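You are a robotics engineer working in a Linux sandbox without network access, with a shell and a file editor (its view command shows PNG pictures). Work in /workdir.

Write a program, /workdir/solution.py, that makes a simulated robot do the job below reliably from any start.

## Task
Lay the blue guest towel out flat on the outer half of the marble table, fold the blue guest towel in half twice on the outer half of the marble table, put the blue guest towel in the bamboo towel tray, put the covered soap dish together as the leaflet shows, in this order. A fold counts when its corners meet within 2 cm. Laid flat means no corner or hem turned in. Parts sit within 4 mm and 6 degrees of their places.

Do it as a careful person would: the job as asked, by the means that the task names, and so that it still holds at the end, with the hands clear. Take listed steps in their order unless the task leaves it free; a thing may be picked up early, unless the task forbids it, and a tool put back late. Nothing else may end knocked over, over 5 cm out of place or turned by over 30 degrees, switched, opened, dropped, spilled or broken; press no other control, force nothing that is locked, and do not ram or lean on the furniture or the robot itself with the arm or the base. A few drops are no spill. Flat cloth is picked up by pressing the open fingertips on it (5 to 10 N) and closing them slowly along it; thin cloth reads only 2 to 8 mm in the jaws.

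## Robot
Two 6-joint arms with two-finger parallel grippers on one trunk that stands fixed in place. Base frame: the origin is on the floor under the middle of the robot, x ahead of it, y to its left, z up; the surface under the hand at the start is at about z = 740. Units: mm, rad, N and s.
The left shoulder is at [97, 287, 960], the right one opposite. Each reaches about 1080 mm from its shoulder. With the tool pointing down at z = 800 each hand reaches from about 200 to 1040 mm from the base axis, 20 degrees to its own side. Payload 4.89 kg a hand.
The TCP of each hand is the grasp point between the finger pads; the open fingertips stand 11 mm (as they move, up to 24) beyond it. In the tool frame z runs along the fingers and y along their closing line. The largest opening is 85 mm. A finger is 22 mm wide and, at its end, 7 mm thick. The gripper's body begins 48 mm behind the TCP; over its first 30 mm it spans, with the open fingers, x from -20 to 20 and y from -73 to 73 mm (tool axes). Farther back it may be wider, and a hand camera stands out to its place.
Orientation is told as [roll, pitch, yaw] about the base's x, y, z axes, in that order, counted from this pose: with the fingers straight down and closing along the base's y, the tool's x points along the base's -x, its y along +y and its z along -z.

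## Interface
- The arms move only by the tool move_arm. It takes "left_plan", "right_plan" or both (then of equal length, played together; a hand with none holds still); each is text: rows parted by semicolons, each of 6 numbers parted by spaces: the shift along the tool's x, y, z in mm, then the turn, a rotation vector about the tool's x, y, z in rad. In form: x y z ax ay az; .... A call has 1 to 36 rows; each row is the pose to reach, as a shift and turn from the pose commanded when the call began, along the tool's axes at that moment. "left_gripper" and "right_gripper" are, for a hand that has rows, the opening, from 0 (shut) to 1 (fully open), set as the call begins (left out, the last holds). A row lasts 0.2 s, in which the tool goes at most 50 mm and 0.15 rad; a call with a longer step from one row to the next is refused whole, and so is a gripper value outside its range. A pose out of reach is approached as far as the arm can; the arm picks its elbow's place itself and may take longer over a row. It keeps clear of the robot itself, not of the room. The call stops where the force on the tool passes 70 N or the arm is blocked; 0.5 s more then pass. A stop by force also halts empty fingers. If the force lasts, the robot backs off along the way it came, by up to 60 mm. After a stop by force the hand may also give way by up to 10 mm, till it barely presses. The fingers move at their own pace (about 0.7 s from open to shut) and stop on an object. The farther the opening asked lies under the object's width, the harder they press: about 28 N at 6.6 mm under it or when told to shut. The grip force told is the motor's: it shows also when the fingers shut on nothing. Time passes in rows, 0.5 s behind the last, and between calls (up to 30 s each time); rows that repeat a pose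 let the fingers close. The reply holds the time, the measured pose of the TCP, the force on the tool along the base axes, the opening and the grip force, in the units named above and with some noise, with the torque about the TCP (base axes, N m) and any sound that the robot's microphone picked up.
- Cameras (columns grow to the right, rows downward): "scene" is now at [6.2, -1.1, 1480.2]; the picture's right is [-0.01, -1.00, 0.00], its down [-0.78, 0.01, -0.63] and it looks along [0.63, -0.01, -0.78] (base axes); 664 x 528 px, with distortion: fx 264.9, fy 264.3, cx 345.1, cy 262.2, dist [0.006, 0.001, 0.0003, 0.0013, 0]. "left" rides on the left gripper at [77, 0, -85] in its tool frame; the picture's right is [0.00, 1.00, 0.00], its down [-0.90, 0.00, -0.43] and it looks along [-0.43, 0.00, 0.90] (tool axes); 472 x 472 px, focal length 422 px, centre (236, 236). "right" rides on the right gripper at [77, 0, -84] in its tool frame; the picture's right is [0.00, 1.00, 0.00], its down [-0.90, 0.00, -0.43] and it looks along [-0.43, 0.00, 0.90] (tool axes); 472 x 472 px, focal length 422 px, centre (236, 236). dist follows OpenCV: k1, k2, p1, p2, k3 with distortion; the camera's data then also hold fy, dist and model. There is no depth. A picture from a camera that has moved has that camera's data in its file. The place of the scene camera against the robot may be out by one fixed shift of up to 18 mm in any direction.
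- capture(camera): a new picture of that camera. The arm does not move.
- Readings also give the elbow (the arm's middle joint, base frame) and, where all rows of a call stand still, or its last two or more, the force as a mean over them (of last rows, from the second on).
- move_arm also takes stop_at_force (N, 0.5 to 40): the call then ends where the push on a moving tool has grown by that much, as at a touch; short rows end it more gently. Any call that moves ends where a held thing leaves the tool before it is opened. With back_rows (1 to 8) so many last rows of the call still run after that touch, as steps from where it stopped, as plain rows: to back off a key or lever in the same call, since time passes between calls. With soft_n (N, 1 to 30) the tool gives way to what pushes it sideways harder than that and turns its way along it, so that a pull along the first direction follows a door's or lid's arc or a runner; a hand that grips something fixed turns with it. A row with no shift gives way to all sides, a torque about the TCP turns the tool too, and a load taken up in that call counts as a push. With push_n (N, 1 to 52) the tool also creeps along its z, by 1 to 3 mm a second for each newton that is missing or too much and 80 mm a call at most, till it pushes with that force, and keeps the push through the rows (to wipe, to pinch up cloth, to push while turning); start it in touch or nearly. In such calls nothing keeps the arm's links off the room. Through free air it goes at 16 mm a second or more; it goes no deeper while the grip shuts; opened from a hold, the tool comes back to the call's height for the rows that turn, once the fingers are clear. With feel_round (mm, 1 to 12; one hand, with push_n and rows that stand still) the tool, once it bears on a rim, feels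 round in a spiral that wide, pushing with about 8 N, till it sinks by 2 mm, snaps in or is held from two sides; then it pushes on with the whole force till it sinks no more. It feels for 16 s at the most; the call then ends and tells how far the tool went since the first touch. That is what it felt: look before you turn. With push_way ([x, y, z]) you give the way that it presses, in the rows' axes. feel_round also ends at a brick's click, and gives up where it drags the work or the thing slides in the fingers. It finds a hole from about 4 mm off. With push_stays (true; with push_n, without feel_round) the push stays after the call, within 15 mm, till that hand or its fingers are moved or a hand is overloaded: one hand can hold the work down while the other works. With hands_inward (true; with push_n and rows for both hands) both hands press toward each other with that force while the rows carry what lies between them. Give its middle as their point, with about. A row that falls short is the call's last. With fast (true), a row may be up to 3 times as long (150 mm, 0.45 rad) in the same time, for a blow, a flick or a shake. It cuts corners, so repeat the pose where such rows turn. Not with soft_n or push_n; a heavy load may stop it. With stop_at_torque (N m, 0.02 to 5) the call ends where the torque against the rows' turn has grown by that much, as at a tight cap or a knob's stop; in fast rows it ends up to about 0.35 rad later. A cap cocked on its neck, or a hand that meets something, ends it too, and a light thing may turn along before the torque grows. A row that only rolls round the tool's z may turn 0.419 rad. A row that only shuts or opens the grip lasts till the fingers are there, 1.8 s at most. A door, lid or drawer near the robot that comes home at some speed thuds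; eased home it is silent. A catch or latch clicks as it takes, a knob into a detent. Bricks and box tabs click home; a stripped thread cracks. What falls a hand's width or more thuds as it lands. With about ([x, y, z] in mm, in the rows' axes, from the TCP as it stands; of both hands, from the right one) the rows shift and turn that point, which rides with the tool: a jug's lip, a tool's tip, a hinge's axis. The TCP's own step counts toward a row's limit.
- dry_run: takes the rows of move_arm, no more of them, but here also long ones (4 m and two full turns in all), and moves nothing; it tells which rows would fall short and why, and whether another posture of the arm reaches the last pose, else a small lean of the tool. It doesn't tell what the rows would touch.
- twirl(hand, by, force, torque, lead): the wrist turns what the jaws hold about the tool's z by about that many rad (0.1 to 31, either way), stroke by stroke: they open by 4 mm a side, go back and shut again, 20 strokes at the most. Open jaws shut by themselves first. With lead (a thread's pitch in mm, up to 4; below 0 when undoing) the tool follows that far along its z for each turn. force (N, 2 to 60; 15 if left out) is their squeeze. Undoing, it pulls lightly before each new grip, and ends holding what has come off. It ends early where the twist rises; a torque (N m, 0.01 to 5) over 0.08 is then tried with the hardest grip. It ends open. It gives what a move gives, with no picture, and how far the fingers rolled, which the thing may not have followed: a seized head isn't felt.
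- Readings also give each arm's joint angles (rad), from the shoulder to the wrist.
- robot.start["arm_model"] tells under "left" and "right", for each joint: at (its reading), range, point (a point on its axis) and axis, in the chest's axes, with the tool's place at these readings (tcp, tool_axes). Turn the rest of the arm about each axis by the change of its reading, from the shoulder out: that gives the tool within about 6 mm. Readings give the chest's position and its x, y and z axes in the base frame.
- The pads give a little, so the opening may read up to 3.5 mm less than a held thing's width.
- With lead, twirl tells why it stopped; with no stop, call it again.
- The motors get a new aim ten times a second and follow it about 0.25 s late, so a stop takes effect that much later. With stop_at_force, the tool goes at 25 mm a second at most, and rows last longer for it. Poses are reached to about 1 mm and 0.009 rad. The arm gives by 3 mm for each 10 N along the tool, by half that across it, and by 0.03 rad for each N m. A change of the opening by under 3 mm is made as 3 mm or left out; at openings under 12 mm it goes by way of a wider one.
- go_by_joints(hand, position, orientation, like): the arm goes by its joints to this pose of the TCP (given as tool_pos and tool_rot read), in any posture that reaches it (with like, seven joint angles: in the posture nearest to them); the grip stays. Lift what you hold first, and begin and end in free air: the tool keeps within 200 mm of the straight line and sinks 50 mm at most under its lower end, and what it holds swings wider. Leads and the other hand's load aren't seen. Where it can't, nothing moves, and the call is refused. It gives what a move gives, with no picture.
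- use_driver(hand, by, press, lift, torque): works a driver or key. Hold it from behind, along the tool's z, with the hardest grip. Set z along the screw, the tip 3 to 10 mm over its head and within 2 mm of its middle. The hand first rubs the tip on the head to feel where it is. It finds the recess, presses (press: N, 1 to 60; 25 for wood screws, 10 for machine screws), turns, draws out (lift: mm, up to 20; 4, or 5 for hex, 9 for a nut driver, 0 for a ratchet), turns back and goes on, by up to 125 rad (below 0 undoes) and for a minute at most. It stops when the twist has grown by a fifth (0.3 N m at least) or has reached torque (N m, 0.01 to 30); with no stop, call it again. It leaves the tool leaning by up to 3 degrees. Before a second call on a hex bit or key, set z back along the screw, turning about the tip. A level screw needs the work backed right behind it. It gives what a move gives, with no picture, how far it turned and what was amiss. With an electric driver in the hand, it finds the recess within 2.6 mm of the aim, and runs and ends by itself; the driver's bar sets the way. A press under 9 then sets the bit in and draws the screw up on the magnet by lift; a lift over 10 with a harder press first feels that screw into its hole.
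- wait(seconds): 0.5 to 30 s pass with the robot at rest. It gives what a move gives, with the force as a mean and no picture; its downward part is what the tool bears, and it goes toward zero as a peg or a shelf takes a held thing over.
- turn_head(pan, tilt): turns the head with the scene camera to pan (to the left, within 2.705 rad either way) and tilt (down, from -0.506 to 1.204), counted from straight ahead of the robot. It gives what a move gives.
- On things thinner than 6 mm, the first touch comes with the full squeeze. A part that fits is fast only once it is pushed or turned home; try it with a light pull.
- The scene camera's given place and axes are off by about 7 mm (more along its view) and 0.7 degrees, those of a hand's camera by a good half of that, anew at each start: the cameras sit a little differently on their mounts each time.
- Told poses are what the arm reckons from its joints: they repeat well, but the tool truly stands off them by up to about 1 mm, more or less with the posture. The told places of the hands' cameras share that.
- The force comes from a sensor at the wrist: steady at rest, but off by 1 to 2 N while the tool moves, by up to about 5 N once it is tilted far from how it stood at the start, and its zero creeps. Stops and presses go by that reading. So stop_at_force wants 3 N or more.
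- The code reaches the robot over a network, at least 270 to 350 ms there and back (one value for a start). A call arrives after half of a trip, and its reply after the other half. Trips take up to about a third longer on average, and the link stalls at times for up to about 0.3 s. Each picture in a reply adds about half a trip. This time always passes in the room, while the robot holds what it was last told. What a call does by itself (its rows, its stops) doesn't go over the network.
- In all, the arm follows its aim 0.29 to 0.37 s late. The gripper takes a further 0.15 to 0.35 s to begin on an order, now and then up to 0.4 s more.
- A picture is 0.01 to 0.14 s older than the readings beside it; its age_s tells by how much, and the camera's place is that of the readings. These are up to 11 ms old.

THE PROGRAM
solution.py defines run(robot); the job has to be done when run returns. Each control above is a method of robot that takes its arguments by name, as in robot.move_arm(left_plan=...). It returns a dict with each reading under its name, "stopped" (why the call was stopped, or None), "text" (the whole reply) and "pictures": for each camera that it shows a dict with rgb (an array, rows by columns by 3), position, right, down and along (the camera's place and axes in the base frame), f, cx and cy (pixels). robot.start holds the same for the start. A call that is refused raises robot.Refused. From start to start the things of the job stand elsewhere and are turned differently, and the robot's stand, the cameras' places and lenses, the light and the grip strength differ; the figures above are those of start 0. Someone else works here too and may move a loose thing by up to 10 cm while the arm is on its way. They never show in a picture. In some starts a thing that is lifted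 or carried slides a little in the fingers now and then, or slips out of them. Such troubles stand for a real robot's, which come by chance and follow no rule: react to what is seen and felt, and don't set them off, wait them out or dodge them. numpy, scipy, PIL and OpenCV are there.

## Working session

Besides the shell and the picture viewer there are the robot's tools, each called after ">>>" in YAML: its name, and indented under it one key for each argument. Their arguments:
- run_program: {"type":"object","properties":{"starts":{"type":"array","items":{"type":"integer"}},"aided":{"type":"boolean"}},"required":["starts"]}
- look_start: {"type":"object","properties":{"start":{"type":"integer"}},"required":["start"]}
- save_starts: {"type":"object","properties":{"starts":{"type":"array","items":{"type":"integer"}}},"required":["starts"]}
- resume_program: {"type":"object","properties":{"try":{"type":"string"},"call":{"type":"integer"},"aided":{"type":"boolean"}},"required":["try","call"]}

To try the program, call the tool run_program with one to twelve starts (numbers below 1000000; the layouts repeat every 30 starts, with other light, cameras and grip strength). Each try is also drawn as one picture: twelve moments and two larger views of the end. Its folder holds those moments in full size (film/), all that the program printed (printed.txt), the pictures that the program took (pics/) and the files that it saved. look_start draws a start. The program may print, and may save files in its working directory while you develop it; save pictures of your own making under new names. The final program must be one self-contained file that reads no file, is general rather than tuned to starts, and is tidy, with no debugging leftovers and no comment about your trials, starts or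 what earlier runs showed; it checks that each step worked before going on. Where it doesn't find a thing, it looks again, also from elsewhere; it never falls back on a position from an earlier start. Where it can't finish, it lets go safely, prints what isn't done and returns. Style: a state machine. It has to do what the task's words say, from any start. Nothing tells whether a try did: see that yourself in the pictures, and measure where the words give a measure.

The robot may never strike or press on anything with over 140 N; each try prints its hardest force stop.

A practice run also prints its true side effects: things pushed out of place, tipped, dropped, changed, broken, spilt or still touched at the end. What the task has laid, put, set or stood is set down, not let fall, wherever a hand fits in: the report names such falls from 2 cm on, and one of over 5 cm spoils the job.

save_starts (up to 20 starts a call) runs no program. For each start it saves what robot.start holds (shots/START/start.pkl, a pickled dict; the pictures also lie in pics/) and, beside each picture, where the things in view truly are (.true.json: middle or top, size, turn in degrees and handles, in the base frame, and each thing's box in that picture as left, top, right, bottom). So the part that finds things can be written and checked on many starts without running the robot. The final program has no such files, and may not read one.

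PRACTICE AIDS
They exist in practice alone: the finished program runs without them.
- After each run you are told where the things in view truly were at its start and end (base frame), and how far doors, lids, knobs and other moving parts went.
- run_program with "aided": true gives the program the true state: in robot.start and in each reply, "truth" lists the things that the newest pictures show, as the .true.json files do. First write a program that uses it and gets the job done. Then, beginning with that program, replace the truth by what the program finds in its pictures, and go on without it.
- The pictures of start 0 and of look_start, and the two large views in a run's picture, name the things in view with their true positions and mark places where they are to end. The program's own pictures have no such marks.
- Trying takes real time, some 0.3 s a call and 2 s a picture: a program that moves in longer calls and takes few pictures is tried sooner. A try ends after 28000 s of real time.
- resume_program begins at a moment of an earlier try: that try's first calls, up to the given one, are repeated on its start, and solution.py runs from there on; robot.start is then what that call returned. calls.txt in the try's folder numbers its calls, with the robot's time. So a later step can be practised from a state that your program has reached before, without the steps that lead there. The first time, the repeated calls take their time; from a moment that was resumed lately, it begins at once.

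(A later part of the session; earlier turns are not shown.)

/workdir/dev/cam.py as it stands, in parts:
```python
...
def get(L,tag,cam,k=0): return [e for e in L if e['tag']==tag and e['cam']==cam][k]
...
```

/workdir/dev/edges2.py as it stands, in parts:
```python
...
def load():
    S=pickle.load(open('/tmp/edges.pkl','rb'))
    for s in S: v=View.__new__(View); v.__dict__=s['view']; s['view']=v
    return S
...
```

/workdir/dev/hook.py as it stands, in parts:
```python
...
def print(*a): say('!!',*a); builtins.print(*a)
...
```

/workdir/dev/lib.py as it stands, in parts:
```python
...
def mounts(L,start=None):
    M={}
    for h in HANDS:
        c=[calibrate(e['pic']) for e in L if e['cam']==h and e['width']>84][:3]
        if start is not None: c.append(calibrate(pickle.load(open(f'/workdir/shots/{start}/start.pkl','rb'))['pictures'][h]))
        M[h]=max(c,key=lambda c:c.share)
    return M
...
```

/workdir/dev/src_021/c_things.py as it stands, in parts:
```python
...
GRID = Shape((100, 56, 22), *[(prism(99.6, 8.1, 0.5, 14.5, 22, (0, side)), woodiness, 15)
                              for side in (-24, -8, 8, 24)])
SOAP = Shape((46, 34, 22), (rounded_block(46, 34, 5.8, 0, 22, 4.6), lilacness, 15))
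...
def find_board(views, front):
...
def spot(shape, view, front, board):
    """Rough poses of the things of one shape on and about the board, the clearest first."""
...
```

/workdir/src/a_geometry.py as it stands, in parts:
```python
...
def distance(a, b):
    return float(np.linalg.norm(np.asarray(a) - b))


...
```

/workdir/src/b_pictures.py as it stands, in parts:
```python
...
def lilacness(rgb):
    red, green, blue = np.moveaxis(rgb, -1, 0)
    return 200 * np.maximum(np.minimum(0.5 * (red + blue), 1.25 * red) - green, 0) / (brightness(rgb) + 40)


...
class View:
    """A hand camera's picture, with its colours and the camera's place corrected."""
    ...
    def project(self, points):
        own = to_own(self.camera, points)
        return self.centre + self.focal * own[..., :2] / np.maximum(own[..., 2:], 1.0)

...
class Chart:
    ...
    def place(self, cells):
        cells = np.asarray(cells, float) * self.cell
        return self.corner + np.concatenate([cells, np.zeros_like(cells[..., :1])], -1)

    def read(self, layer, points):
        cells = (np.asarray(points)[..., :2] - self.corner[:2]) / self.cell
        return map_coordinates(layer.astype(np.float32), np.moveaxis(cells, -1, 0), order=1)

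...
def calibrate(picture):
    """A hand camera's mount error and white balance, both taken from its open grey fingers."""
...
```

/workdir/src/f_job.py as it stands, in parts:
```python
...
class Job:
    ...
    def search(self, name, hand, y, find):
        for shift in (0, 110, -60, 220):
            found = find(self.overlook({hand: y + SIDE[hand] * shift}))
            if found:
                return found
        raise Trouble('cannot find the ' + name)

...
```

```bash
cd /workdir; cat dev/s.sh; sh dev/s.sh 029 2>&1 | cut -c1-900; for d in runs/029_*; do echo $d $(grep -h wall $d/log.txt); grep -h 'SPREAD\|RESULT end\|RESULT stow\|RESULT F2\|!!' $d/log.txt | cut -c1-130; done
```

```text
#!/bin/sh
# state sequence of a run, compact
for d in /workdir/runs/$1*; do echo "== $(basename $d) $(grep -m1 '^start' $d/log.txt | cut -d' ' -f3-): $(awk '/^ +[0-9]+ +[0-9.]+ /{t=$2} /^    whole/{printf "(%s)", $4} /NOTE true/{gsub(/ /,""); printf "%s", substr($0,9)} /NOTEhalf|NOTE half/{printf "(h%d)", $3} /NOTE pinched/{printf "(w%s)", $NF} /^!!/{printf " {%s}", substr($0,4,70)} /^Traceback/{printf " TRACEBACK"} /^FORCED/{printf " FORCED"} /^[a-z_]+ \(call/{printf " %s",$1} END{printf " t=%d", t}' $d/log.txt | sed 's/ survey find_surroundings//; s/ make_room/ m/g; s/inspect_towel/I/g; s/take_corners/T/g; s/lay_out/L/g; s/shake_out/SH/g; s/lay_in_line/LN/g; s/fold_lengthwise/F1/g; s/check_strip/c1/g; s/fold_across/F2/g; s/check_stack/c2/g; s/slide_to_edge/sl/g; s/return_tray/rt/g; s/find_dish/D/g; s/fetch_part/f/g; s/place_part/p/g; s/check_part/c/g; s/look_for_part/lk/g')"; done
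== 029_start33 :  m m I(0.302) T[3,1] L(h126) I(0.959) T[3,3] L(h138) LN I(0.554) T[118,2] L(h209) I(0.712) T[1,2] L(h124) I(0.978) F1 c1 F2 c2 sl stow c2 rt rt D f p c f p c f lk f lk f lk f p c f p c finish t=524
== 029_start51 :  m m I(0.216) T[1,4] L {Interrupted: stopped in row 18 (right hand): the held thing left the t} recover LN I(0.518) T[5,19] L(h234) I(0.492) T[4,3] L(h126) I(0.970) F1 c1 F2 c2 sl stow c2 I(0.252) SH(w4.5) LN I(0.375) T[22,3] I(0.377) T[90,5] L(h234) I(0.404) T[3,5] L(h201) I(0.969) F1 c1 F2 c2 I(0.252) SH(w7.2)(w0.9)(w6.0) I(0.248) SH(w8.1)(w0.0)(w9.3) I(0.247) SH(w3.3) LN I(0.438) T[109,101] L(h209) I(0.496) SH(w0.0)(w0.0)(w3.6) LN I(0.388) T[3,87] L(h230) I(0.570) T[3,4] L(h131) I(0.980) T[2,5] L(h208) I(0.967) F1 c1 F2 c2 sl stow c2 rt rt D f p c f p c f lk f p c f p c finish t=1132
== 029_start57 :  m m I(0.299) T[3,1] L(h122) I(0.972) F1 c1 F2 c2 sl stow c2 rt rt D f p c f p {Interrupted: stopped in row 12 (left hand): the held thing left the to} recover lk f lk f lk f lk f lk f p c f p c f p c f p c finish t=505
== 029_start58 :  m m I(0.319) T[1,6] I(0.354) T[112,63] L(h96) LN I(0.307) T[176,1] L(h161) LN I(0.499) T[3,4] L(h234) I(0.497) T[44,4] L(h220) I(0.482) T[0,3] L(h108) LN I(0.372) T[80,2] L(h235) I(0.577) T[75,3] L(h233) I(0.581) T[2,3] L(h128) I(0.503) T[38,37] L(h234) I(0.532) T[3,3] L(h235) I(0.532) SH(w4.4) LN I(0.501) T[93,4] L(h226) I(0.645) T[116,3] L(h215) I(0.655) T[3,5] L(h127) I(0.968) T[2,5] L(h206) I(0.968) F1 c1 F2 c2 sl stow c2 rt rt D f p c f p c f p c f p c f p c finish t=1000
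== 029_start59 :  m m I(0.290) T[4,4] L(h127) I(0.948) F1 c1 F2 c1 F2 c2 sl sl stow c2 rt rt D f p c f lk f lk f lk f p c f p c f lk f lk f lk f lk f p c f p c finish t=459
== 029_start60 :  m m I(0.277) T[3,2] L(h123) I(0.969) F1 c1 F2 c2 sl stow c2 rt rt D f p c f p c f p c f p c finish t=355
== 029_start61 :  m m I(0.297) T[4,6] L(h129) I(0.962) T[2,4] L(h139) I(0.983) T[4,3] L(h208) I(0.973) F1 c1 F2 c2 sl stow c2 rt rt D f p c f p {Interrupted: stopped in row 7 (left hand): the held thing left the too} recover lk f p c f p c f p c finish t=477
== 029_start62 :  m m I(0.302) T[2,2] L(h121) I(0.960) F1 c1 F2 c2 sl stow c2 rt rt D f p c f p c f p c f p c finish t=376
== 029_start63 :  m m I(0.297) T[3,2] L(h124) I(0.963) F1 c1 F2 c2 I(0.256) SH(w2.9) LN I(0.469) T[68,111] L(h211) I(0.488) SH(w0.0)(w0.0)(w0.0) I(0.490) SH(w0.4)(w1.5) LN I(0.499) T[2,5] L(h205) I(0.976) F1 c1 F2 c2 sl stow c2 rt rt D f p c f p c f lk f lk f lk f p c f p c finish t=707
== 029_start64 :  m m I(0.274) T[3,4] L(h129) I(0.955) F1 c1 F2 c2 sl stow c2 rt rt D f p c f p c f p c f p c finish t=388
== 029_start65 :  m m I(0.305) T[2,3] L(h123) I(0.959) T[5,4] L(h132) I(0.971) F1 c1 F2 c2 sl stow c2 rt rt D f p c f lk f p c f p c f p c finish t=406
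== 029_start66 :  m m I(0.313) T[1,3] L(h124) I(0.966) T[4,3] L(h129) I(0.976) F1 c1 F2 c2 sl stow c2 rt rt D f p c f p c f p c f p c finish t=425
runs/029_start33 wall 1472
RESULT F2 [ 1 -5  6] [ -2 -10  12] [ 2  6 18] base [331 -87 743] spread 16
    SPREAD est 16.2 true 16.5 views 3
RESULT stow [-3 -2 12] [-3 -5 18] [-3 10 22] base [ 396 -416  749] spread 15
    SPREAD est 16.3 true 15.0 views 3
RESULT end [-2 -2 12] [-2 -5 18] [-2 10 22] base [ 396 -296  749] spread 15
runs/029_start51 wall 4242
!! Interrupted: stopped in row 18 (right hand): the held thing left the tool; the commanded pose is now the measured one
RESULT F2 [-3 -7  9] [ 2 -8 14] [ 1  6 19] base [427 -88 743] spread 14
    SPREAD est 14.7 true 14.0 views 3
RESULT stow [ 3 -5  9] [14 -6 12] [ 8  9 23] base [ 486 -420  749] spread 16
RESULT F2 [ -4 -12   9] [  5 -11  14] [12  5 25] base [433 -35 743] spread 23
    SPREAD est 21.6 true 23.3 views 3
RESULT F2 [ 1 -5  5] [ 2 -6 17] [ 8  5 24] base [424 -30 743] spread 13
    SPREAD est 11.9 true 12.5 views 3
RESULT stow [ 2 -8  5] [ 2 -7 14] [ 3  4 19] base [ 493 -415  749] spread 12
    SPREAD est 11.4 true 12.0 views 3
RESULT end [ 2 -8  5] [ 1 -7 14] [ 2  3 19] base [ 493 -291  749] spread 11
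runs/029_start57 wall 1355
RESULT F2 [ -3 -12   6] [ 4 -7 12] [-2  2 18] base [385 -64 743] spread 14
    SPREAD est 14.1 true 14.0 views 3
RESULT stow [ -1 -10   5] [ 3 -2 12] [-5  9 17] base [ 468 -438  749] spread 19
    SPREAD est 19.5 true 19.4 views 3
RESULT end [  0 -10   5] [ 4 -1 12] [-4  9 17] base [ 467 -241  749] spread 19
!! Interrupted: stopped in row 12 (left hand): the held thing left the tool; the commanded pose is now the measured one
runs/029_start58 wall 3902
RESULT F2 [-4 -6  7] [-7 -9 18] [ 5  4 18] base [ 487 -161  744] spread 18
    SPREAD est 17.9 true 17.7 views 3
RESULT stow [  1 -10   6] [-1 -8 20] [ 8  4 20] base [ 541 -506  749] spread 16
    SPREAD est 15.4 true 15.7 views 3
RESULT end [  0 -10   6] [-1 -8 20] [ 8  4 19] base [ 540 -387  749] spread 16
runs/029_start59 wall 1335
RESULT F2 [-3 -4 11] [ 68 435  12] [ 49 439   0] base [ 511 -171  743] spread 446
RESULT F2 [-3  0  9] [21 -7 19] [ 2 16 15] base [ 500 -141  743] spread 30
    SPREAD est 12.6 true 29.8 views 3
RESULT stow [-5  3  6] [21  0 19] [-10  18  19] base [ 579 -543  749] spread 36
    SPREAD est 15.0 true 35.8 views 3
RESULT end [-6  3  6] [20 -1 18] [-11  17  18] base [ 580 -470  749] spread 36
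runs/029_start60 wall 892
RESULT F2 [  0 -12   8] [ 3 -9 13] [-2  1 21] base [ 421 -234  743] spread 13
    SPREAD est 13.2 true 13.2 views 3
RESULT stow [ -1 -11   5] [ 3 -9 11] [-4  2 20] base [ 472 -600  749] spread 13
    SPREAD est 13.0 true 13.3 views 3
RESULT end [ -1 -10   5] [ 3 -8 11] [-4  2 19] base [ 472 -512  749] spread 12
runs/029_start61 wall 1447
RESULT F2 [ 4 -5  6] [-1 -6 10] [-1  7 20] base [479 -54 743] spread 13
    SPREAD est 12.9 true 13.0 views 3
RESULT stow [ 7 -8  6] [ 3 -8 11] [ 1  5 17] base [ 517 -430  749] spread 14
    SPREAD est 12.9 true 14.3 views 3
RESULT end [ 8 -7  6] [ 3 -8 11] [ 2  5 17] base [ 516 -262  749] spread 13
!! Interrupted: stopped in row 7 (left hand): the held thing left the tool; the commanded pose is now the measured one
runs/029_start62 wall 909
RESULT F2 [ -2 -16   5] [ -1 -16  11] [ 4 -6 20] base [ 406 -180  743] spread 16
    SPREAD est 12.0 true 16.1 views 3
RESULT stow [  0 -12   5] [  0 -13  11] [ 2 -4 18] base [ 482 -560  749] spread 13
    SPREAD est 13.6 true 13.0 views 3
RESULT end [  0 -12   5] [  0 -13  11] [ 2 -4 17] base [ 483 -357  749] spread 13
runs/029_start63 wall 2770
RESULT F2 [-2 -9  7] [  8 -15  10] [ 2  0 18] base [313 -23 743] spread 17
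    SPREAD est 20.1 true 17.0 views 3
RESULT F2 [  4 -12   3] [ -1 -10   8] [ 3  4 16] base [345 -34 743] spread 16
    SPREAD est 17.7 true 16.0 views 3
RESULT stow [  5 -10   3] [  0 -10   7] [-2  7 16] base [ 393 -411  749] spread 18
    SPREAD est 17.5 true 18.4 views 3
RESULT end [ 5 -9  2] [ 0 -9  6] [-3  9 16] base [ 394 -292  749] spread 20
runs/029_start64 wall 1110
RESULT F2 [ -1 -10   6] [  6 -12  11] [ 2  3 17] base [ 445 -163  745] spread 16
    SPREAD est 16.3 true 15.5 views 3
RESULT stow [-2 -7  6] [ 6 -9 12] [-1  5 19] base [ 487 -547  749] spread 16
    SPREAD est 17.0 true 15.7 views 3
RESULT end [-2 -6  6] [ 6 -9 12] [-1  6 18] base [ 486 -418  749] spread 17
runs/029_start65 wall 1181
RESULT F2 [-3 -8  9] [  2 -12  13] [-1  4 20] base [ 373 -178  743] spread 16
    SPREAD est 17.4 true 16.3 views 3
RESULT stow [ 2 -8  8] [  6 -10  13] [ 0  4 19] base [ 425 -515  749] spread 15
    SPREAD est 17.1 true 15.2 views 3
RESULT end [ 2 -8  8] [  6 -10  13] [ 0  5 19] base [ 425 -368  749] spread 16
runs/029_start66 wall 1096
RESULT F2 [ -1 -10   9] [-1 -7 14] [ 4  3 20] base [ 474 -166  743] spread 14
    SPREAD est 11.1 true 13.9 views 3
RESULT stow [ 2 -5  8] [ 7 -4 13] [ 7  5 20] base [ 524 -500  749] spread 11
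    SPREAD est 11.1 true 11.2 views 3
RESULT end [ 3 -6  8] [ 7 -4 13] [ 7  5 20] base [ 523 -374  749] spread 12
```

```bash
cd /workdir && cat dev/v7.py; cat dev/t19.py; sed -n '/^check_strip/,/^slide_to_edge/p' runs/029_start59/log.txt | cut -c1-190 | head -80
```

```text
from lib import *
def dataset(runs):
    out=[]
    for d in sorted(sum([glob.glob(f'/workdir/runs/{r}_*') for r in runs.split(',')],[])):
        L=pickle.load(open(d+'/log.pkl','rb')); G={}
        for e in L:
            if 'corner' in e: G.setdefault((e['corner'][2],tuple(e['corner'][0][0])),[]).append(e)
        for (tag,_),E in G.items():
            c,floor,_,mount,gains=E[0]['corner']; cal=Calibration(Pose(*mount),gains,1)
            C=np.array([t for t in E[0]['truth'] if 'blue' in t['name']][0]['own_corners'])
            out.append((d.split('/')[-1].replace('_start',':')+tag,[View(e['pic'],cal,e['width']) for e in E],Pose(*c),floor,C[np.argsort(C[:,2])]))
    return out
def crop(v,C,dots=(),k=2,h=110):
    im=cv2.resize((255*(np.clip(v.rgb,0,255)/255)**.7).astype(np.uint8),None,fx=k,fy=k,interpolation=cv2.INTER_CUBIC)
    P=(v.project(C)+.5)*k
    for p in P: cv2.circle(im,tuple(np.rint(p).astype(int)),2,(255,0,0),-1)
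    for p in dots: cv2.circle(im,tuple(np.rint((v.project(p)+.5)*k).astype(int)),1,(255,255,0),-1)
    m=np.clip(P.mean(0).astype(int),h,472*k-h); return im[m[1]-h:m[1]+h,m[0]-h:m[0]+h].copy()
def sheet(ims,n):
    ims=ims+[np.zeros_like(ims[0])]*(-len(ims)%n); cv2.imwrite('a.png',np.vstack([np.hstack(ims[i:i+n]) for i in range(0,len(ims),n)])[...,::-1])
if __name__=='__main__':
    ims=[]
    for name,views,c,floor,C in dataset(sys.argv[1]):
        row=[crop(v,C) for v in views[:2]]; cv2.putText(row[0],name,(2,14),0,.5,(255,255,255)); ims+=row
    sheet(ims,8)
from v7 import *
def sp(C): return max(distance(a[:2],b[:2]) for a in C for b in C)
ims=[]; R=[]; t0=time.time()
for name,views,c,floor,C in dataset(sys.argv[1]):
    corner=Pose(at(to_base(c,(-6,-8,0)),floor),c.axes)
    X=Layers(views,corner).tips(); T=to_own(corner,C); err=X-T[:,:2]; err-=np.median(err,0)
    if sp(C)<60: R.append((sp(X)-sp(C),*abs(err).max(1)))
    if len(sys.argv)>2: print('%-11s true %4.1f est %4.1f'%(name,sp(C),sp(X)),' '.join('%3.0f %3.0f,'%tuple(r) for r in err),'|',' '.join('%3.0f %3.0f %2.0f,'%tuple(r) for r in T))
    row=[crop(v,C,to_base(corner,np.c_[X,T[:,2]])) for v in views]; cv2.putText(row[0],name,(2,14),0,.5,(255,255,255)); ims+=row+[row[0]*0]*(3-len(row))
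R=np.array(R); print('bias %.1f sd %.1f'%(R[:,0].mean(),R[:,0].std()),'rms',np.sqrt((R[:,1:]**2).mean(0)),'t %.1f'%((time.time()-t0)/len(R))); sheet(ims,9)
check_strip (call 51)
   52 103.0  5 l [616.1 227.2 943.9] F[0 0 0] g0 w85.1 | r [ 594.9 -134.   944.1] F[ 0 -1  0] g0 w85.1  
      towel [[508, -175, 754], [511, -171, 743], [560, 268, 743], [579, 264, 755]] 0.51
    NOTE left strip [563.3 269.7 749.8] 4.6 150.1
    NOTE right strip [ 509.4 -175.   749.8] 3.3 143.5
    NOTE striplength 447.5 -10.5
RESULT F1 left [19 -4 12] right [-3 -4 11] base [560 268 743] [ 511 -171  743]
fold_across (call 54)
   55 107.3  8 r [ 561.4 -442.  1058.9] F[0 0 0] g0 w85.1  
   56 110.5 11 l [608.7 245.5 890.5] F[0 0 0] g0 w60.5  
   57 112.4  4 l [609.1 247.8 778. ] F[-1  6 19] g7 w63.7  
   58 114.0  3 l [609.1 246.5 779. ] F[0 2 9] g3 w62.1 push_n 
   59 118.1  2 l [607.7 245.9 773.6] F[0 0 6] g28 w3.2 push_n 
   60 121.0  1 l [607.4 245.9 774.5] F[0 0 0] g0 w60.5  
   61 122.6  3 l [608.  245.9 817. ] F[0 0 0] g0 w60.5  
RESULT F2 [-3 -4 11] [ 68 435  12] [ 49 439   0] base [ 511 -171  743] spread 446
    stack 442.9 296.5 True
check_strip (call 61)
   62 126.1 12 l [616.4 227.  942. ] F[0 0 0] g0 w85.1 | r [ 593.9 -132.4  943.5] F[0 0 0] g0 w85.1  
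      towel [[506, -168, 754], [509, -166, 743], [559, 270, 743], [577, 265, 751]] 0.5
    NOTE left strip [562.8 271.1 749.8] 3.9 149.5
    NOTE right strip [ 507.2 -168.2  749.8] 3.5 143.9
    NOTE striplength 442.3 -10.5
RESULT F1 left [18 -5  8] right [-3 -2 11] base [559 270 743] [ 509 -166  743]
fold_across (call 64)
   65 130.5  8 r [ 563.3 -442.4 1058.9] F[0 0 0] g0 w85.1  
   66 133.9 11 l [607.  246.5 890.8] F[0 0 0] g0 w60.5  
   67 135.7  4 l [606.3 247.2 770.6] F[0 0 0] g0 w60.5  
   68 137.4  3 l [606.9 247.1 765.2] F[0 1 4] g0 w60.5 push_n 
   69 140.7  2 l [607.1 246.7 770.2] F[2 0 7] g26 w7.0 push_n 
   70 145.3 18 l [583.4  19.3 903.6] F[0 0 0] g25 w6.7  
      towel [[497, -139, 754], [500, -139, 743], [545, 40, 880], [562, 30, 888]] 0.29
    NOTE left S0 [ 499.3 -139.5  749.8] 244.5 40.6 51.0
   72 148.4  7 l [567.3 -41.3 860.7] F[0 0 0] g24 w6.7  
      towel [[497, -139, 754], [500, -139, 743], [528, -21, 839], [545, -31, 846]] 0.27
    NOTE left S1 [ 500.1 -139.1  749.8] 175.3
   74 151.7  8 l [561.4 -93.1 792.3] F[0 1 0] g24 w6.7  
    NOTE end [array([561.4, -92.9, 768.4])]
   75 153.6  1 l [561.3 -93.1 792.3] F[0 0 0] g0 w49.6  
   76 156.0  7 l [ 555.2 -148.   841.6] F[0 0 0] g0 w49.6  
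   77 157.4  2 l [ 555.3 -148.3  899. ] F[0 0 0] g0 w49.6  
   78 161.7 16 l [ 561.8  517.3 1063.5] F[0 0 0] g0 w49.6  
   79 164.7 10 r [625.  -65.2 981.5] F[0 0 0] g0 w85.1  
      towel [[497, -141, 752], [500, -141, 743], [502, -125, 758], [521, -148, 762]] 0.27
RESULT F2 [-3  0  9] [21 -7 19] [ 2 16 15] base [ 500 -141  743] spread 30
    stack 230.3 159.9 True
check_stack (call 80)
   81 168.8  9 r [ 474.2 -126.5  847.1] F[2 0 0] g0 w85.1  
   83 173.2 12 r [ 545.  -115.8  843.6] F[0 0 0] g0 w85.1  
   85 177.6 12 r [ 495.9 -168.8  847.7] F[0 1 1] g0 w85.1  
    SPREAD est 12.6 true 29.8 views 3
   87 182.1  2 r [ 495.5 -170.   899.4] F[0 1 0] g0 w85.1  
   88 186.0 14 r [ 597.5 -462.1 1038.3] F[0 0 0] g0 w85.1  
slide_to_edge (call 89)
```

```bash
cd /workdir && for s in 33 51 58 61 65 66; do echo == $s $(grep -m1 'front' runs/029_start$s/log.txt); grep -B3 -A0 'area 0\.9' runs/029_start$s/log.txt | grep 'towel \[\|area' | cut -c1-150; done; grep -A22 '^stow' runs/029_start51/log.txt | head -30 | cut -c1-170
```

```text
== 33 front 299 limit 430
      towel [[593, -67, 743], [299, -34, 747], [328, 396, 746], [615, 374, 744]] 0.99
    whole True area 0.959 flaw 4.6 [287.7 440.4 295.9 427.4] fill 0.96 [(array([590.2, -66. , 747.1]), np.float32(0.29)), (array([300.7, -31.1, 753.9]
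      towel [[605, -101, 743], [321, -102, 743], [315, 338, 745], [611, 341, 743]] 1.0
    whole True area 0.978 flaw 6.4 [293.1 440.1 287.  443. ] fill 0.98 
== 51 front 396 limit 424
      towel [[704, -107, 743], [418, -106, 743], [410, 335, 744], [707, 330, 750]] 1.0
    whole True area 0.970 flaw 8.5 [294.  434.9 287.3 440.4] fill 0.98 
      towel [[722, 381, 744], [428, 371, 743], [433, -62, 743], [722, -61, 744]] 0.99
    whole True area 0.969 flaw 6.6 [290.  437.9 287.1 438.9] fill 0.98 
      towel [[681, -76, 749], [384, -63, 745], [416, 378, 743], [701, 363, 756]] 1.0
    whole True area 0.980 flaw 6.6 [287.9 442.5 296.2 439.1] fill 0.98 [(array([700.8, 360.6, 756.7]), np.float32(0.44)), (array([675.8, -74.1, 753.1]
      towel [[708, -54, 750], [417, -49, 745], [432, 393, 743], [715, 380, 754]] 1.0
    whole True area 0.967 flaw 7.3 [283.6 435.6 290.1 438.2] fill 0.98 
== 58 front 447 limit 330
      towel [[750, -201, 743], [466, -211, 749], [439, 228, 741], [730, 232, 755]] 1.0
    whole True area 0.968 flaw 7.0 [293.9 434.7 285.  438.6] fill 0.97 [(array([728.3, 230.4, 751.9]), np.float32(0.31)), (array([ 751. , -196. ,  751
      towel [[765, -166, 743], [477, -179, 750], [462, 262, 743], [748, 269, 756]] 1.0
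    whole True area 0.968 flaw 7.5 [292.1 437.5 289.1 440.9] fill 0.98 
== 61 front 447 limit 410
      towel [[739, -79, 743], [445, -53, 747], [478, 384, 743], [763, 359, 744]] 0.99
    whole True area 0.962 flaw 7.6 [289.1 435.2 293.1 434.5] fill 0.96 [(array([737.3, -77.3, 746.5]), np.float32(0.28)), (array([448.5, -50. , 750.7]
      towel [[748, -113, 747], [455, -126, 743], [433, 317, 739], [727, 331, 743]] 1.0
    whole True area 0.983 flaw 6.2 [293.8 443.4 287.8 441.4] fill 0.98 [(array([722.8, 329.4, 746.5]), np.float32(0.29)), (array([ 746.1, -109.6,  751
      towel [[757, -70, 754], [470, -74, 743], [465, 371, 743], [758, 366, 743]] 1.0
    whole True area 0.973 flaw 5.1 [291.7 439.9 288.8 442.6] fill 0.98 
== 65 front 349 limit 330
      towel [[642, -155, 743], [347, -132, 747], [373, 307, 743], [661, 280, 744]] 0.99
    whole True area 0.959 flaw 5.5 [290.6 431.7 293.5 435.7] fill 0.98 [(array([ 637.2, -152. ,  747.8]), np.float32(0.3)), (array([ 351.5, -131.1,  7
      towel [[655, -201, 743], [368, -203, 743], [368, 235, 743], [663, 239, 743]] 0.99
    whole True area 0.971 flaw 8.2 [294.1 436.6 286.8 435.6] fill 0.98 
== 66 front 447 limit 348
      towel [[740, -142, 743], [446, -118, 748], [471, 320, 743], [757, 299, 743]] 0.99
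    whole True area 0.966 flaw 6.1 [289.4 439.3 292.3 436.4] fill 0.98 [(array([ 736.4, -140.3,  746.5]), np.float32(0.29)), (array([ 446.2, -114.3,  
      towel [[759, -178, 743], [468, -189, 743], [448, 252, 743], [742, 257, 743]] 1.0
    whole True area 0.976 flaw 8.2 [292.  437.8 286.7 439.2] fill 0.98 
stow (call 119)
    NOTE lean 48.7
  120 248.6  7 r [376.   53.9 850.5] F[0 1 0] g0 w85.2  
  121 251.0  7 r [379.5 108.6 750.5] F[0 0 0] g0 w85.2  
  122 252.9  5 r [377.8  88.4 762.6] F[0 0 0] g0 w48.0  
  123 255.8  6 r [377.1  75.7 767.2] F[0 1 1] g27 w9.9  
  124 261.6 24 r [ 604.2 -128.6 1045.7] F[ 0  0 -1] g27 w9.6  
  125 267.3 24 r [ 497.7 -393.7  786.9] F[1 1 1] g27 w9.6  
  126 269.0  1 r [ 497.8 -393.6  787. ] F[0 0 0] g0 w39.6  
  127 270.6  3 r [ 496.4 -423.1  820.9] F[0 0 0] g0 w39.6  
  128 272.9  7 r [ 581.9 -303.3  988.4] F[ 0 -1  0] g0 w85.2  
      towel [[489, -425, 758], [486, -420, 749], [494, -411, 772], [500, -426, 761]] 0.26
RESULT stow [ 3 -5  9] [14 -6 12] [ 8  9 23] base [ 486 -420  749] spread 16
    stack 228.0 148.0 True
    in tray [ -9.  -14.   18.9]
check_stack (call 129)
inspect_towel (call 129)
  130 276.5 10 l [ 555.6  296.5 1171.6] F[-1  0  0] g0 w85.2 | r [ 554.2   12.6 1172.4] F[ 0 -1  1] g0 w85.2  
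  133 280.5  9 l [ 553.4  -32.8 1172.4] F[-1  0  0] g0 w85.2 | r [ 554.9 -316.3 1170.8] F[0 0 0] g0 w85.2  
    whole True area 0.252 flaw 11.5 [148.7 225.5 142.8 232.7] fill 0.96 
shake_out (call 135)
  136 286.0 16 l [ 470.3  635.8 1060.1] F[-1  0  0] g0 w85.2  
  137 288.8  9 r [ 513.2 -402.3  822.5] F[0 0 0] g0 w33.9  
--
stow (call 439)
    NOTE lean 48.7
  440 940.8  7 r [376.3  56.1 849.6] F[0 0 0] g0 w85.2  
  441 943.1  7 r [379.7 110.3 749.5] F[ 0 -1  1] g0 w85.2  
  442 945.1  5 r [378.5  90.5 762.4] F[0 0 1] g0 w48.3  
  443 947.2  6 r [378.1  77.8 766.2] F[-1  1  2] g28 w9.9  
```

```bash
cd /workdir/dev && python3 t19.py 029_start59,029_start63,029_start57 v 2>&1 | tail -12 ; sed -i "s/glob.glob(f'\/workdir\/runs\/{r}_\*')/glob.glob(f'\/workdir\/runs\/{r}*')/" v7.py && python3 t19.py 029_start59,029_start63,029_start57 v; sed -n 1,22p ../runs/029_start59/log.txt | cut -c1-170
```

```text
Traceback (most recent call last):
  File "/workdir/dev/t19.py", line 10, in <module>
    R=np.array(R); print('bias %.1f sd %.1f'%(R[:,0].mean(),R[:,0].std()),'rms',np.sqrt((R[:,1:]**2).mean(0)),'t %.1f'%((time.time()-t0)/len(R))); sheet(ims,9)
                                              ~^^^^^
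IndexError: too many indices for array: array is 1-dimensional, but 2 were indexed
029:57F2    true 14.0 est 14.1  -3  -1,   1   1,   0  -2,  -0   1, |   2  10  3,  -1  -2  9,   6   3 15,   1  12 21,
029:57tray  true 19.4 est 19.5   2   0,  -0  -0,  -1   0,   0  -0, |   3   9  3,   2  -1  8,   6   6 15,  -1  18 20,
029:59F2    true 29.8 est 12.6   1   9,   2  -3,  -1 -19, -23   3, |  -1   3  3,  -4   2 12,  -1  19 18,  21  -2 22,
029:59tray  true 35.8 est 15.0  -1   6,   1  -6,   5 -19, -31  10, |  10  -1  3,   5   2  9,  -0  17 22,  31  -1 22,
029:63F2    true 17.0 est 20.1  -0   5,   0  -1,  -1   1,   0  -1, |  -3  16  3,  -5   7 10,   5   1 13,  -1  16 21,
029:63F2    true 16.0 est 17.7   3  -0,   1   0,  -1   0,  -5  -0, |   0  11  3,   4  -1  6,  -1   1 11,   3  15 19,
029:63tray  true 18.4 est 17.5   3   3,  -3   1,   1  -1,  -1  -2, |   1  14  3,   6   4  6,   1   4 10,  -1  21 19,
bias -4.9 sd 9.1 rms [ 5.1   3.   10.37 14.79] t 2.6
survey (call 0)
    1   2.5  8 l [ 400.1  329.8 1249.6] F[0 0 0] g0 w85.1 | r [ 399.5  -90.9 1250.7] F[ 0  0 -1] g0 w85.1  
      towel [[803, -78, 743], [696, -45, 743], [600, -83, 780], [720, 162, 747]] 0.3
find_surroundings (call 3)
    4   6.4  7 l [ 578.   332.4 1249.5] F[0 0 0] g0 w85.1 | r [ 577.2 -287.1 1249.1] F[0 0 0] g0 w85.1  
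    front 493 limit 308
make_room (call 6)
    7  10.3  7 r [ 594.8 -387.6 1040.4] F[0 1 0] g0 w85.1  
    9  13.6  9 r [ 631.6 -492.9  776.9] F[0 0 0] g0 w29.4  
   10  15.5  1 r [ 631.6 -493.   777. ] F[0 0 2] g27 w6.1  
   11  17.1  3 r [ 630.8 -566.7  777.2] F[0 2 1] g28 w6.1  
   12  19.1  1 r [ 630.8 -566.7  777.2] F[0 0 0] g0 w30.1  
   13  20.8  3 r [ 630.7 -567.4  821.8] F[0 0 0] g0 w30.1  
make_room (call 13)
   14  22.2  2 r [ 630.5 -567.5  899. ] F[0 0 0] g0 w30.1  
   15  24.9  5 r [ 595.4 -461.1 1039.4] F[0 0 0] g0 w85.1  
inspect_towel (call 16)
   17  28.6 10 l [ 647.9  180.6 1170.6] F[0 0 0] g0 w85.1 | r [ 647.2 -103.6 1172.9] F[0 0 1] g0 w85.1  
    whole True area 0.290 flaw 186.5 [197.4 255.1  57.7 192.7] fill 0.67 [(array([719.3, 157.8, 746.8]), np.float32(0.31)), (array([595.5, -84.3, 776.6]), np.float32(0.28
take_corners (call 19)
    NOTE true [4, 4]
   20  35.9 22 l [716.  143.6 909.2] F[0 0 0] g0 w85.1 | r [600.4 -69.7 910.1] F[1 0 0] g0 w85.1  
```

View /workdir/dev/a.png

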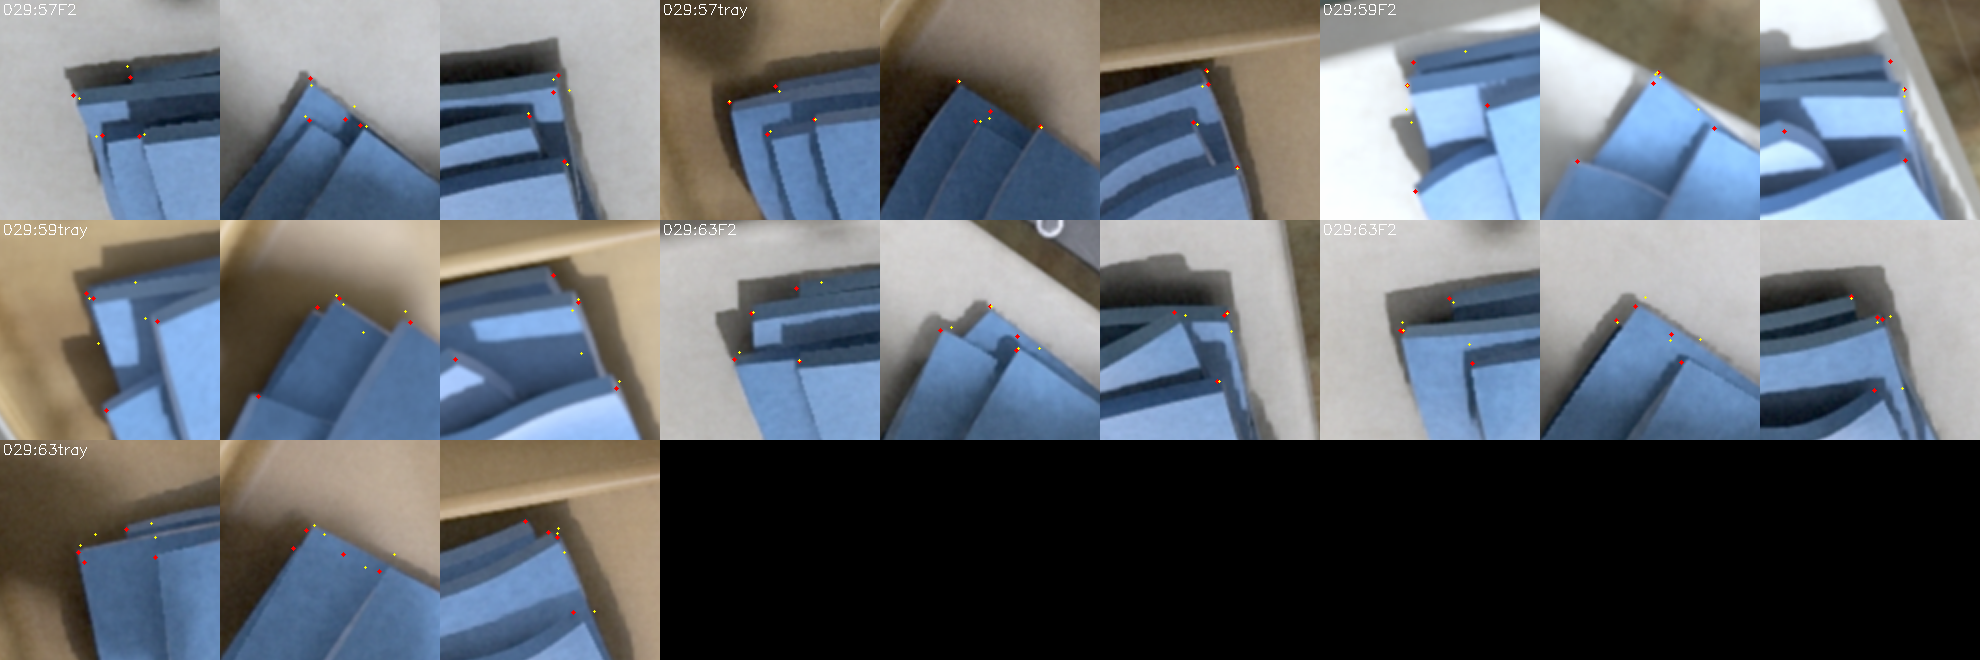

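```bash
cd /workdir/dev && cat lib.py && cat > t20.py <<'E'
from lib import *
L=pickle.load(open('/workdir/runs/029_start59/log.pkl','rb'))
cal=calibrate(L[0]['pic'])
e=L[2]; v=View(e['pic'],cal,e['width']); print(e['cam'],e['tag'])
for t in e['truth']: print(t['name'],t.get('centre'),t.get('yaw'),t.get('tilt'))
b=find_board([v],493.); print(b.place)
for sh in (SOAP,GRID): print([p.place for p in spot(sh,v,493.,b)])
ims=[cv2.resize(x['pic']['rgb'],None,fx=2,fy=2) for x in (L[2],L[[i for i,x in enumerate(L) if x['tag']=='inspect_towel'][2]])]
cv2.imwrite('a.png',np.hstack(ims)[...,::-1])
E
python3 t20.py
```

```text
import sys,glob,pickle,time
sys.path.insert(0,'/workdir/dev')
for _f in sorted(glob.glob('/workdir/src/[a-e]_*.py')): exec(compile(open(_f).read(),_f,'exec'))
from cam import logs,get,thing,label,mont,save
np.set_printoptions(precision=2,suppress=True,linewidth=200)
def mounts(L,start=None):
    M={}
    for h in HANDS:
        c=[calibrate(e['pic']) for e in L if e['cam']==h and e['width']>84][:3]
        if start is not None: c.append(calibrate(pickle.load(open(f'/workdir/shots/{start}/start.pkl','rb'))['pictures'][h]))
        M[h]=max(c,key=lambda c:c.share)
    return M
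def V(e,M): return View(e['pic'],M[e['cam']],e['width'])
def draw(view,items,k=2,crop=None):
    im=cv2.resize((255*(np.clip(view.rgb,0,255)/255)**.7).astype(np.uint8),None,fx=k,fy=k,interpolation=cv2.INTER_CUBIC)
    for shape,pose in items:
        for pts,px,n,ch,c in shape.outline(view,pose):
            for p in px: cv2.circle(im,tuple(np.rint((p+.5)*k-.5).astype(int)),0 if k<3 else 1,(255,0,0),-1)
    if crop:
        c=np.clip(((view.project(to_base(items[0][1],items[0][0].size*UP/2))+.5)*k).astype(int),crop//2,472*k-crop//2); im=im[c[1]-crop//2:c[1]+crop//2,c[0]-crop//2:c[0]+crop//2]
    return im
def show(ch): return np.clip(ch.rgb[::-1,::-1],0,255).astype(np.uint8).copy()
def px(ch,p):
    c=(np.asarray(p)[:2]-ch.corner[:2])/ch.cell
    return int(round(ch.rgb.shape[1]-1-c[1])),int(round(ch.rgb.shape[0]-1-c[0]))
left find_surroundings
blue guest towel [704.0, -4.0, 760.0] None None
outer half of the marble table None 90.0 None
tray None -89.0 None
bamboo drain grid [580.0, 495.0, 759.0] -160.0 0
lavender guest soap [623.0, 255.0, 751.0] 104.0 0
lavender guest soap [631.0, 342.0, 759.0] 8.0 0
china soap dish cover [851.0, 479.0, 785.0] 99.0 6
[707.06 402.82 739.99]
[]
[array([580.44, 491.73, 745.51])]
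```

View /workdir/dev/a.png

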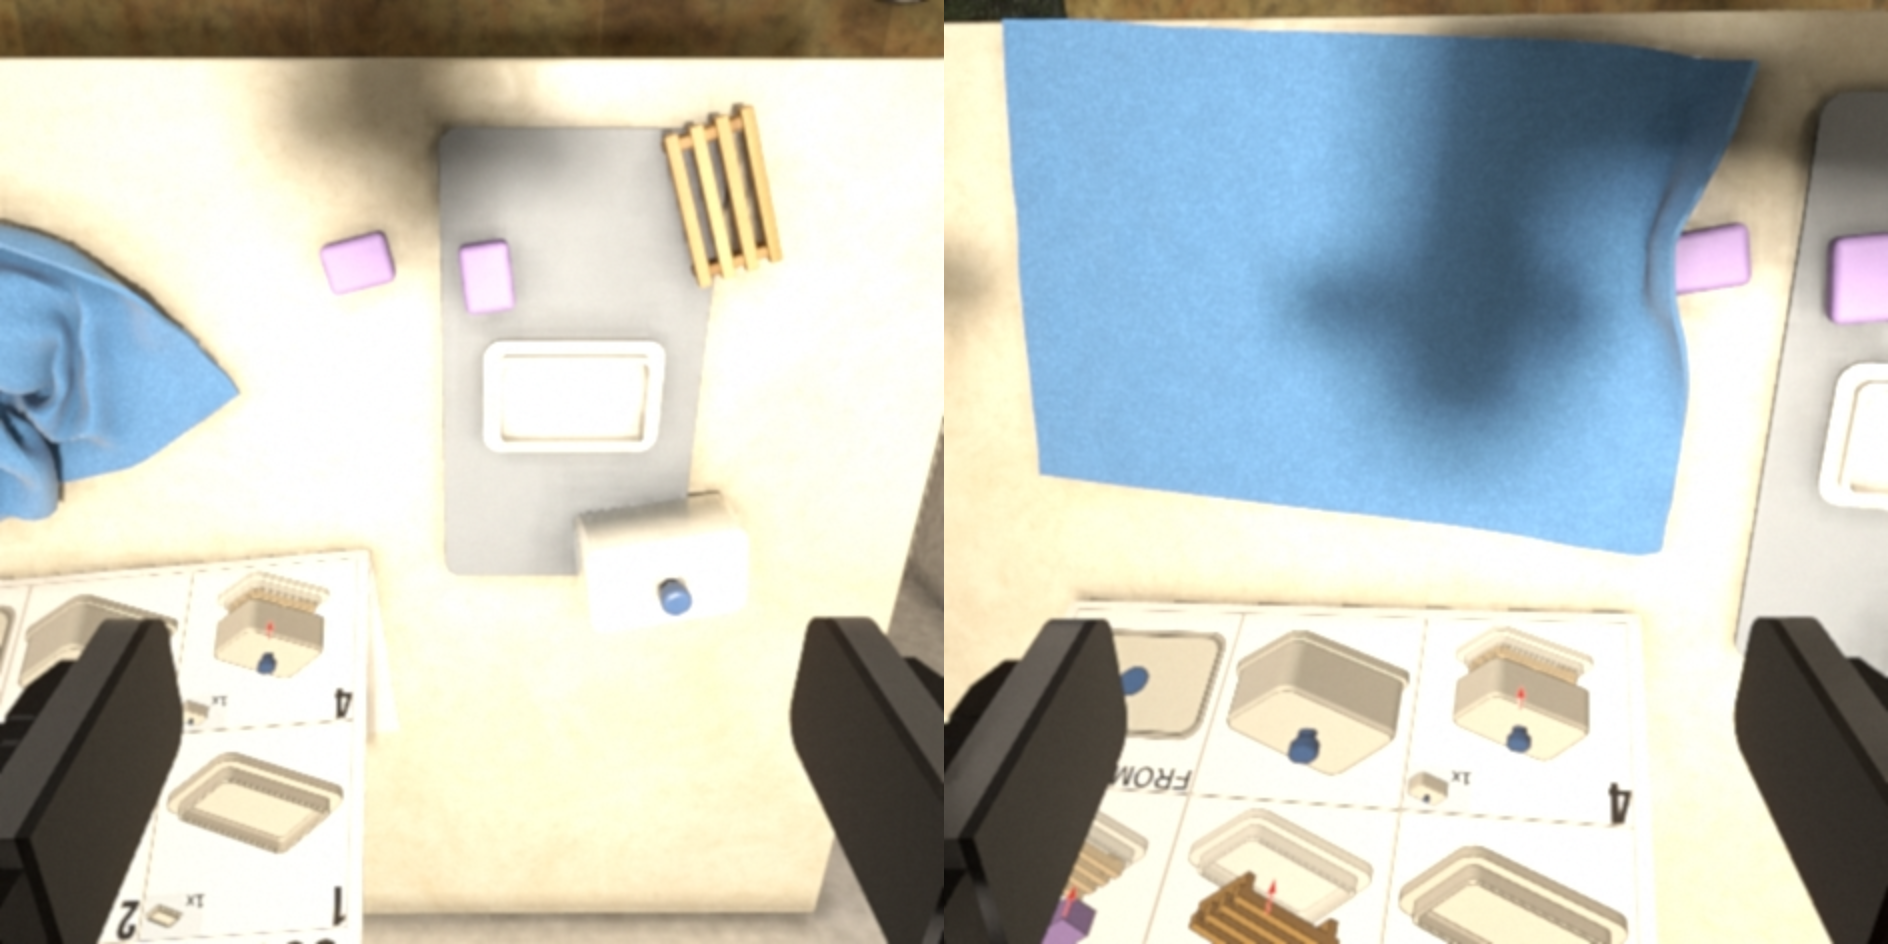

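```bash
cd /workdir/dev && cat > t21.py <<'E'
from lib import *
import re
for d in sorted(sum([glob.glob(f'/workdir/runs/{r}_*') for r in sys.argv[1].split(',')],[])):
    try: L=pickle.load(open(d+'/log.pkl','rb'))
    except: continue
    E=[e for e in L if e['cam']=='left' and e['tag'] in('find_surroundings','find_dish','look_for_part') and e['pic']['position'][2]>1200 and e['truth']]
    if not E or L[0]['tag']!='survey': continue
    cal=mounts(L)['left']; front=float(re.search(r'front (\d+)',open(d+'/log.txt').read()).group(1))
    b=None
    for e in E[:2]:
        v=View(e['pic'],cal,e['width']); b=b or find_board([v],front)
        if not b: continue
        S=[t['centre'] for t in e['truth'] if 'lavender' in t['name']]; f=spot(SOAP,v,front,b); out=[]
        for c in S:
            p=np.rint(v.project(np.array(c)+(0,0,11))).astype(int); raw=e['pic']['rgb'][p[1]-2:p[1]+3,p[0]-2:p[0]+3].reshape(-1,3).mean(0)
            out.append('%s li %2.0f miss %3.0f'%(raw.astype(int),lilacness(v.rgb[p[1],p[0]]),min([distance(q.place[:2],c[:2]) for q in f],default=999)))
        print(d[-11:],cal.gains,'n',len(f),' | '.join(out))
E
python3 t21.py 029,025,021
```

```text
021_start31 [1.   1.13 1.36] n 2 [91 69 90] li 42 miss   1 | [183 149 183] li 38 miss   1
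021_start31 [1.   1.13 1.36] n 2 [84 64 82] li 38 miss   1 | [201 163 202] li 32 miss   1
021_start33 [1.   1.14 1.33] n 2 [208 166 213] li 33 miss   1 | [166 133 166] li 39 miss   1
021_start33 [1.   1.14 1.33] n 2 [156 123 159] li 42 miss   1 | [126  97 126] li 41 miss   1
021_start34 [1.   1.03 1.15] n 2 [79 66 96] li 42 miss   1 | [121 104 143] li 41 miss   2
021_start34 [1.   1.03 1.15] n 2 [53 44 62] li 35 miss   0 | [143 123 168] li 43 miss   2
021_start37 [1.   1.08 1.25] n 2 [ 96  77 104] li 41 miss   0 | [175 146 186] li 39 miss   0
021_start37 [1.   1.08 1.25] n 2 [138 113 148] li 41 miss   1 | [210 177 223] li 31 miss   1
021_start42 [1.   1.07 1.25] n 2 [219 187 232] li 28 miss   1 | [122 100 127] li 40 miss   1
021_start42 [1.   1.07 1.25] n 2 [184 156 193] li 39 miss   1 | [89 71 92] li 39 miss   1
021_start43 [1.   1.08 1.24] n 2 [172 147 185] li 38 miss   1 | [216 187 232] li 25 miss   0
021_start43 [1.   1.08 1.24] n 2 [140 118 151] li 37 miss   1 | [193 167 207] li 35 miss   0
021_start44 [1.   1.06 1.17] n 2 [184 156 213] li 43 miss   4 | [183 158 208] li 39 miss   4
021_start44 [1.   1.06 1.17] n 2 [161 135 186] li 44 miss   4 | [154 131 175] li 40 miss   4
021_start45 [1.   1.02 1.14] n 2 [66 55 75] li 36 miss   4 | [178 156 202] li 37 miss   4
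021_start45 [1.   1.02 1.14] n 2 [65 54 73] li 36 miss   4 | [171 151 194] li 37 miss   5
021_start46 [1.   1.1  1.26] n 2 [219 178 233] li 31 miss   2 | [236 196 246] li 21 miss   1
021_start46 [1.   1.1  1.26] n 2 [180 146 194] li 43 miss   2 | [175 145 186] li 39 miss   1
021_start47 [1.   1.09 1.29] n 2 [146 117 149] li 43 miss   3 | [198 163 207] li 40 miss   3
021_start47 [1.   1.09 1.29] n 2 [147 119 151] li 43 miss   3 | [192 157 202] li 43 miss   3
021_start49 [1.   1.04 1.18] n 2 [121 103 136] li 40 miss   4 | [219 188 249] li 32 miss   4
021_start49 [1.   1.04 1.18] n 2 [100  83 113] li 41 miss   4 | [197 168 224] li 40 miss   4
021_start51 [1.   1.16 1.42] n 2 [160 125 155] li 42 miss   1 | [161 126 159] li 44 miss   2
021_start51 [1.   1.16 1.42] n 2 [110  83 104] li 42 miss   0 | [166 130 164] li 45 miss   2
025_start30 [1.42 1.06 1.  ] n 2 [ 71  79 124] li 40 miss   4 | [186 213 254] li 20 miss   3
025_start32 [1.   1.06 1.21] n 2 [79 63 89] li 42 miss   1 | [141 118 157] li 43 miss   1
025_start35 [1.   1.06 1.17] n 2 [198 165 224] li 42 miss   4 | [198 166 223] li 41 miss   3
025_start36 [1.   1.1  1.26] n 2 [195 162 207] li 38 miss   1 | [221 183 232] li 27 miss   1
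025_start38 [1.   1.06 1.24] n 2 [172 148 182] li 38 miss   1 | [212 179 222] li 34 miss   2
025_start39 [1.   1.16 1.44] n 2 [75 56 69] li 36 miss   1 | [137 106 132] li 43 miss   2
025_start40 [1.   1.09 1.29] n 2 [164 133 170] li 42 miss   1 | [254 214 254] li 14 miss   2
025_start41 [1.   1.1  1.35] n 2 [114  92 116] li 42 miss   3 | [220 185 219] li 26 miss   2
025_start53 [1.   1.04 1.22] n 2 [102  85 111] li 41 miss   2 | [174 152 189] li 40 miss   3
025_start54 [1.   1.04 1.19] n 2 [103  86 115] li 41 miss   2 | [216 187 238] li 31 miss   2
025_start55 [1.   1.06 1.3 ] n 2 [235 199 249] li 25 miss   3 | [246 213 254] li 16 miss   1
025_start56 [1.   1.02 1.15] n 2 [75 63 87] li 39 miss   1 | [174 153 199] li 39 miss   1
029_start33 [1.   1.14 1.35] n 2 [209 167 214] li 33 miss   1 | [169 136 169] li 39 miss   1
029_start33 [1.   1.14 1.35] n 2 [163 129 167] li 44 miss   1 | [126  99 127] li 40 miss   1
029_start51 [1.   1.18 1.47] n 2 [160 125 156] li 42 miss   1 | [162 126 159] li 44 miss   1
029_start51 [1.   1.18 1.47] n 2 [110  84 104] li 41 miss   0 | [164 127 160] li 44 miss   1
029_start57 [1.   1.02 1.09] n 2 [169 150 201] li 36 miss   1 | [204 179 240] li 37 miss   0
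029_start57 [1.   1.02 1.09] n 2 [116  99 139] li 41 miss   2 | [188 166 222] li 37 miss   1
029_start58 [1.   1.06 1.2 ] n 2 [176 148 197] li 43 miss   1 | [175 147 200] li 46 miss   1
029_start58 [1.   1.06 1.2 ] n 2 [106  87 121] li 43 miss   1 | [169 141 190] li 45 miss   1
029_start59 [1.   1.12 1.33] n 0 [254 224 254] li  3 miss 999 | [254 241 254] li  0 miss 999
029_start59 [1.   1.12 1.33] n 0 [254 235 254] li  0 miss 999 | [255 240 254] li  0 miss 999
029_start60 [1.   1.13 1.39] n 2 [90 69 85] li 38 miss   1 | [229 188 225] li 21 miss   2
029_start60 [1.   1.13 1.39] n 2 [140 110 140] li 45 miss   1 | [228 191 223] li 16 miss   2
029_start61 [1.   1.17 1.43] n 2 [87 65 82] li 38 miss   0 | [192 151 181] li 37 miss   1
029_start61 [1.   1.17 1.43] n 2 [90 66 84] li 41 miss   1 | [226 181 213] li 21 miss   0
029_start62 [1.   1.06 1.22] n 2 [103  84 113] li 41 miss   2 | [185 155 203] li 44 miss   2
029_start62 [1.   1.06 1.22] n 2 [149 125 166] li 43 miss   1 | [176 147 194] li 43 miss   1
029_start63 [1.   1.05 1.23] n 2 [189 161 208] li 43 miss   2 | [150 127 162] li 42 miss   2
029_start63 [1.   1.05 1.23] n 2 [136 114 149] li 45 miss   2 | [104  87 114] li 40 miss   2
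029_start64 [1.   1.   1.12] n 2 [126 110 150] li 42 miss   1 | [189 167 219] li 42 miss   0
029_start64 [1.   1.   1.12] n 2 [ 86  74 101] li 39 miss   1 | [200 177 232] li 41 miss   1
029_start65 [1.   1.08 1.28] n 2 [193 159 207] li 42 miss   2 | [194 159 207] li 42 miss   1
029_start65 [1.   1.08 1.28] n 2 [184 150 195] li 44 miss   2 | [183 150 195] li 45 miss   2
029_start66 [1.   1.04 1.25] n 2 [166 145 182] li 41 miss   1 | [191 168 210] li 40 miss   2
029_start66 [1.   1.04 1.25] n 2 [143 122 156] li 43 miss   1 | [191 167 209] li 40 miss   2
```

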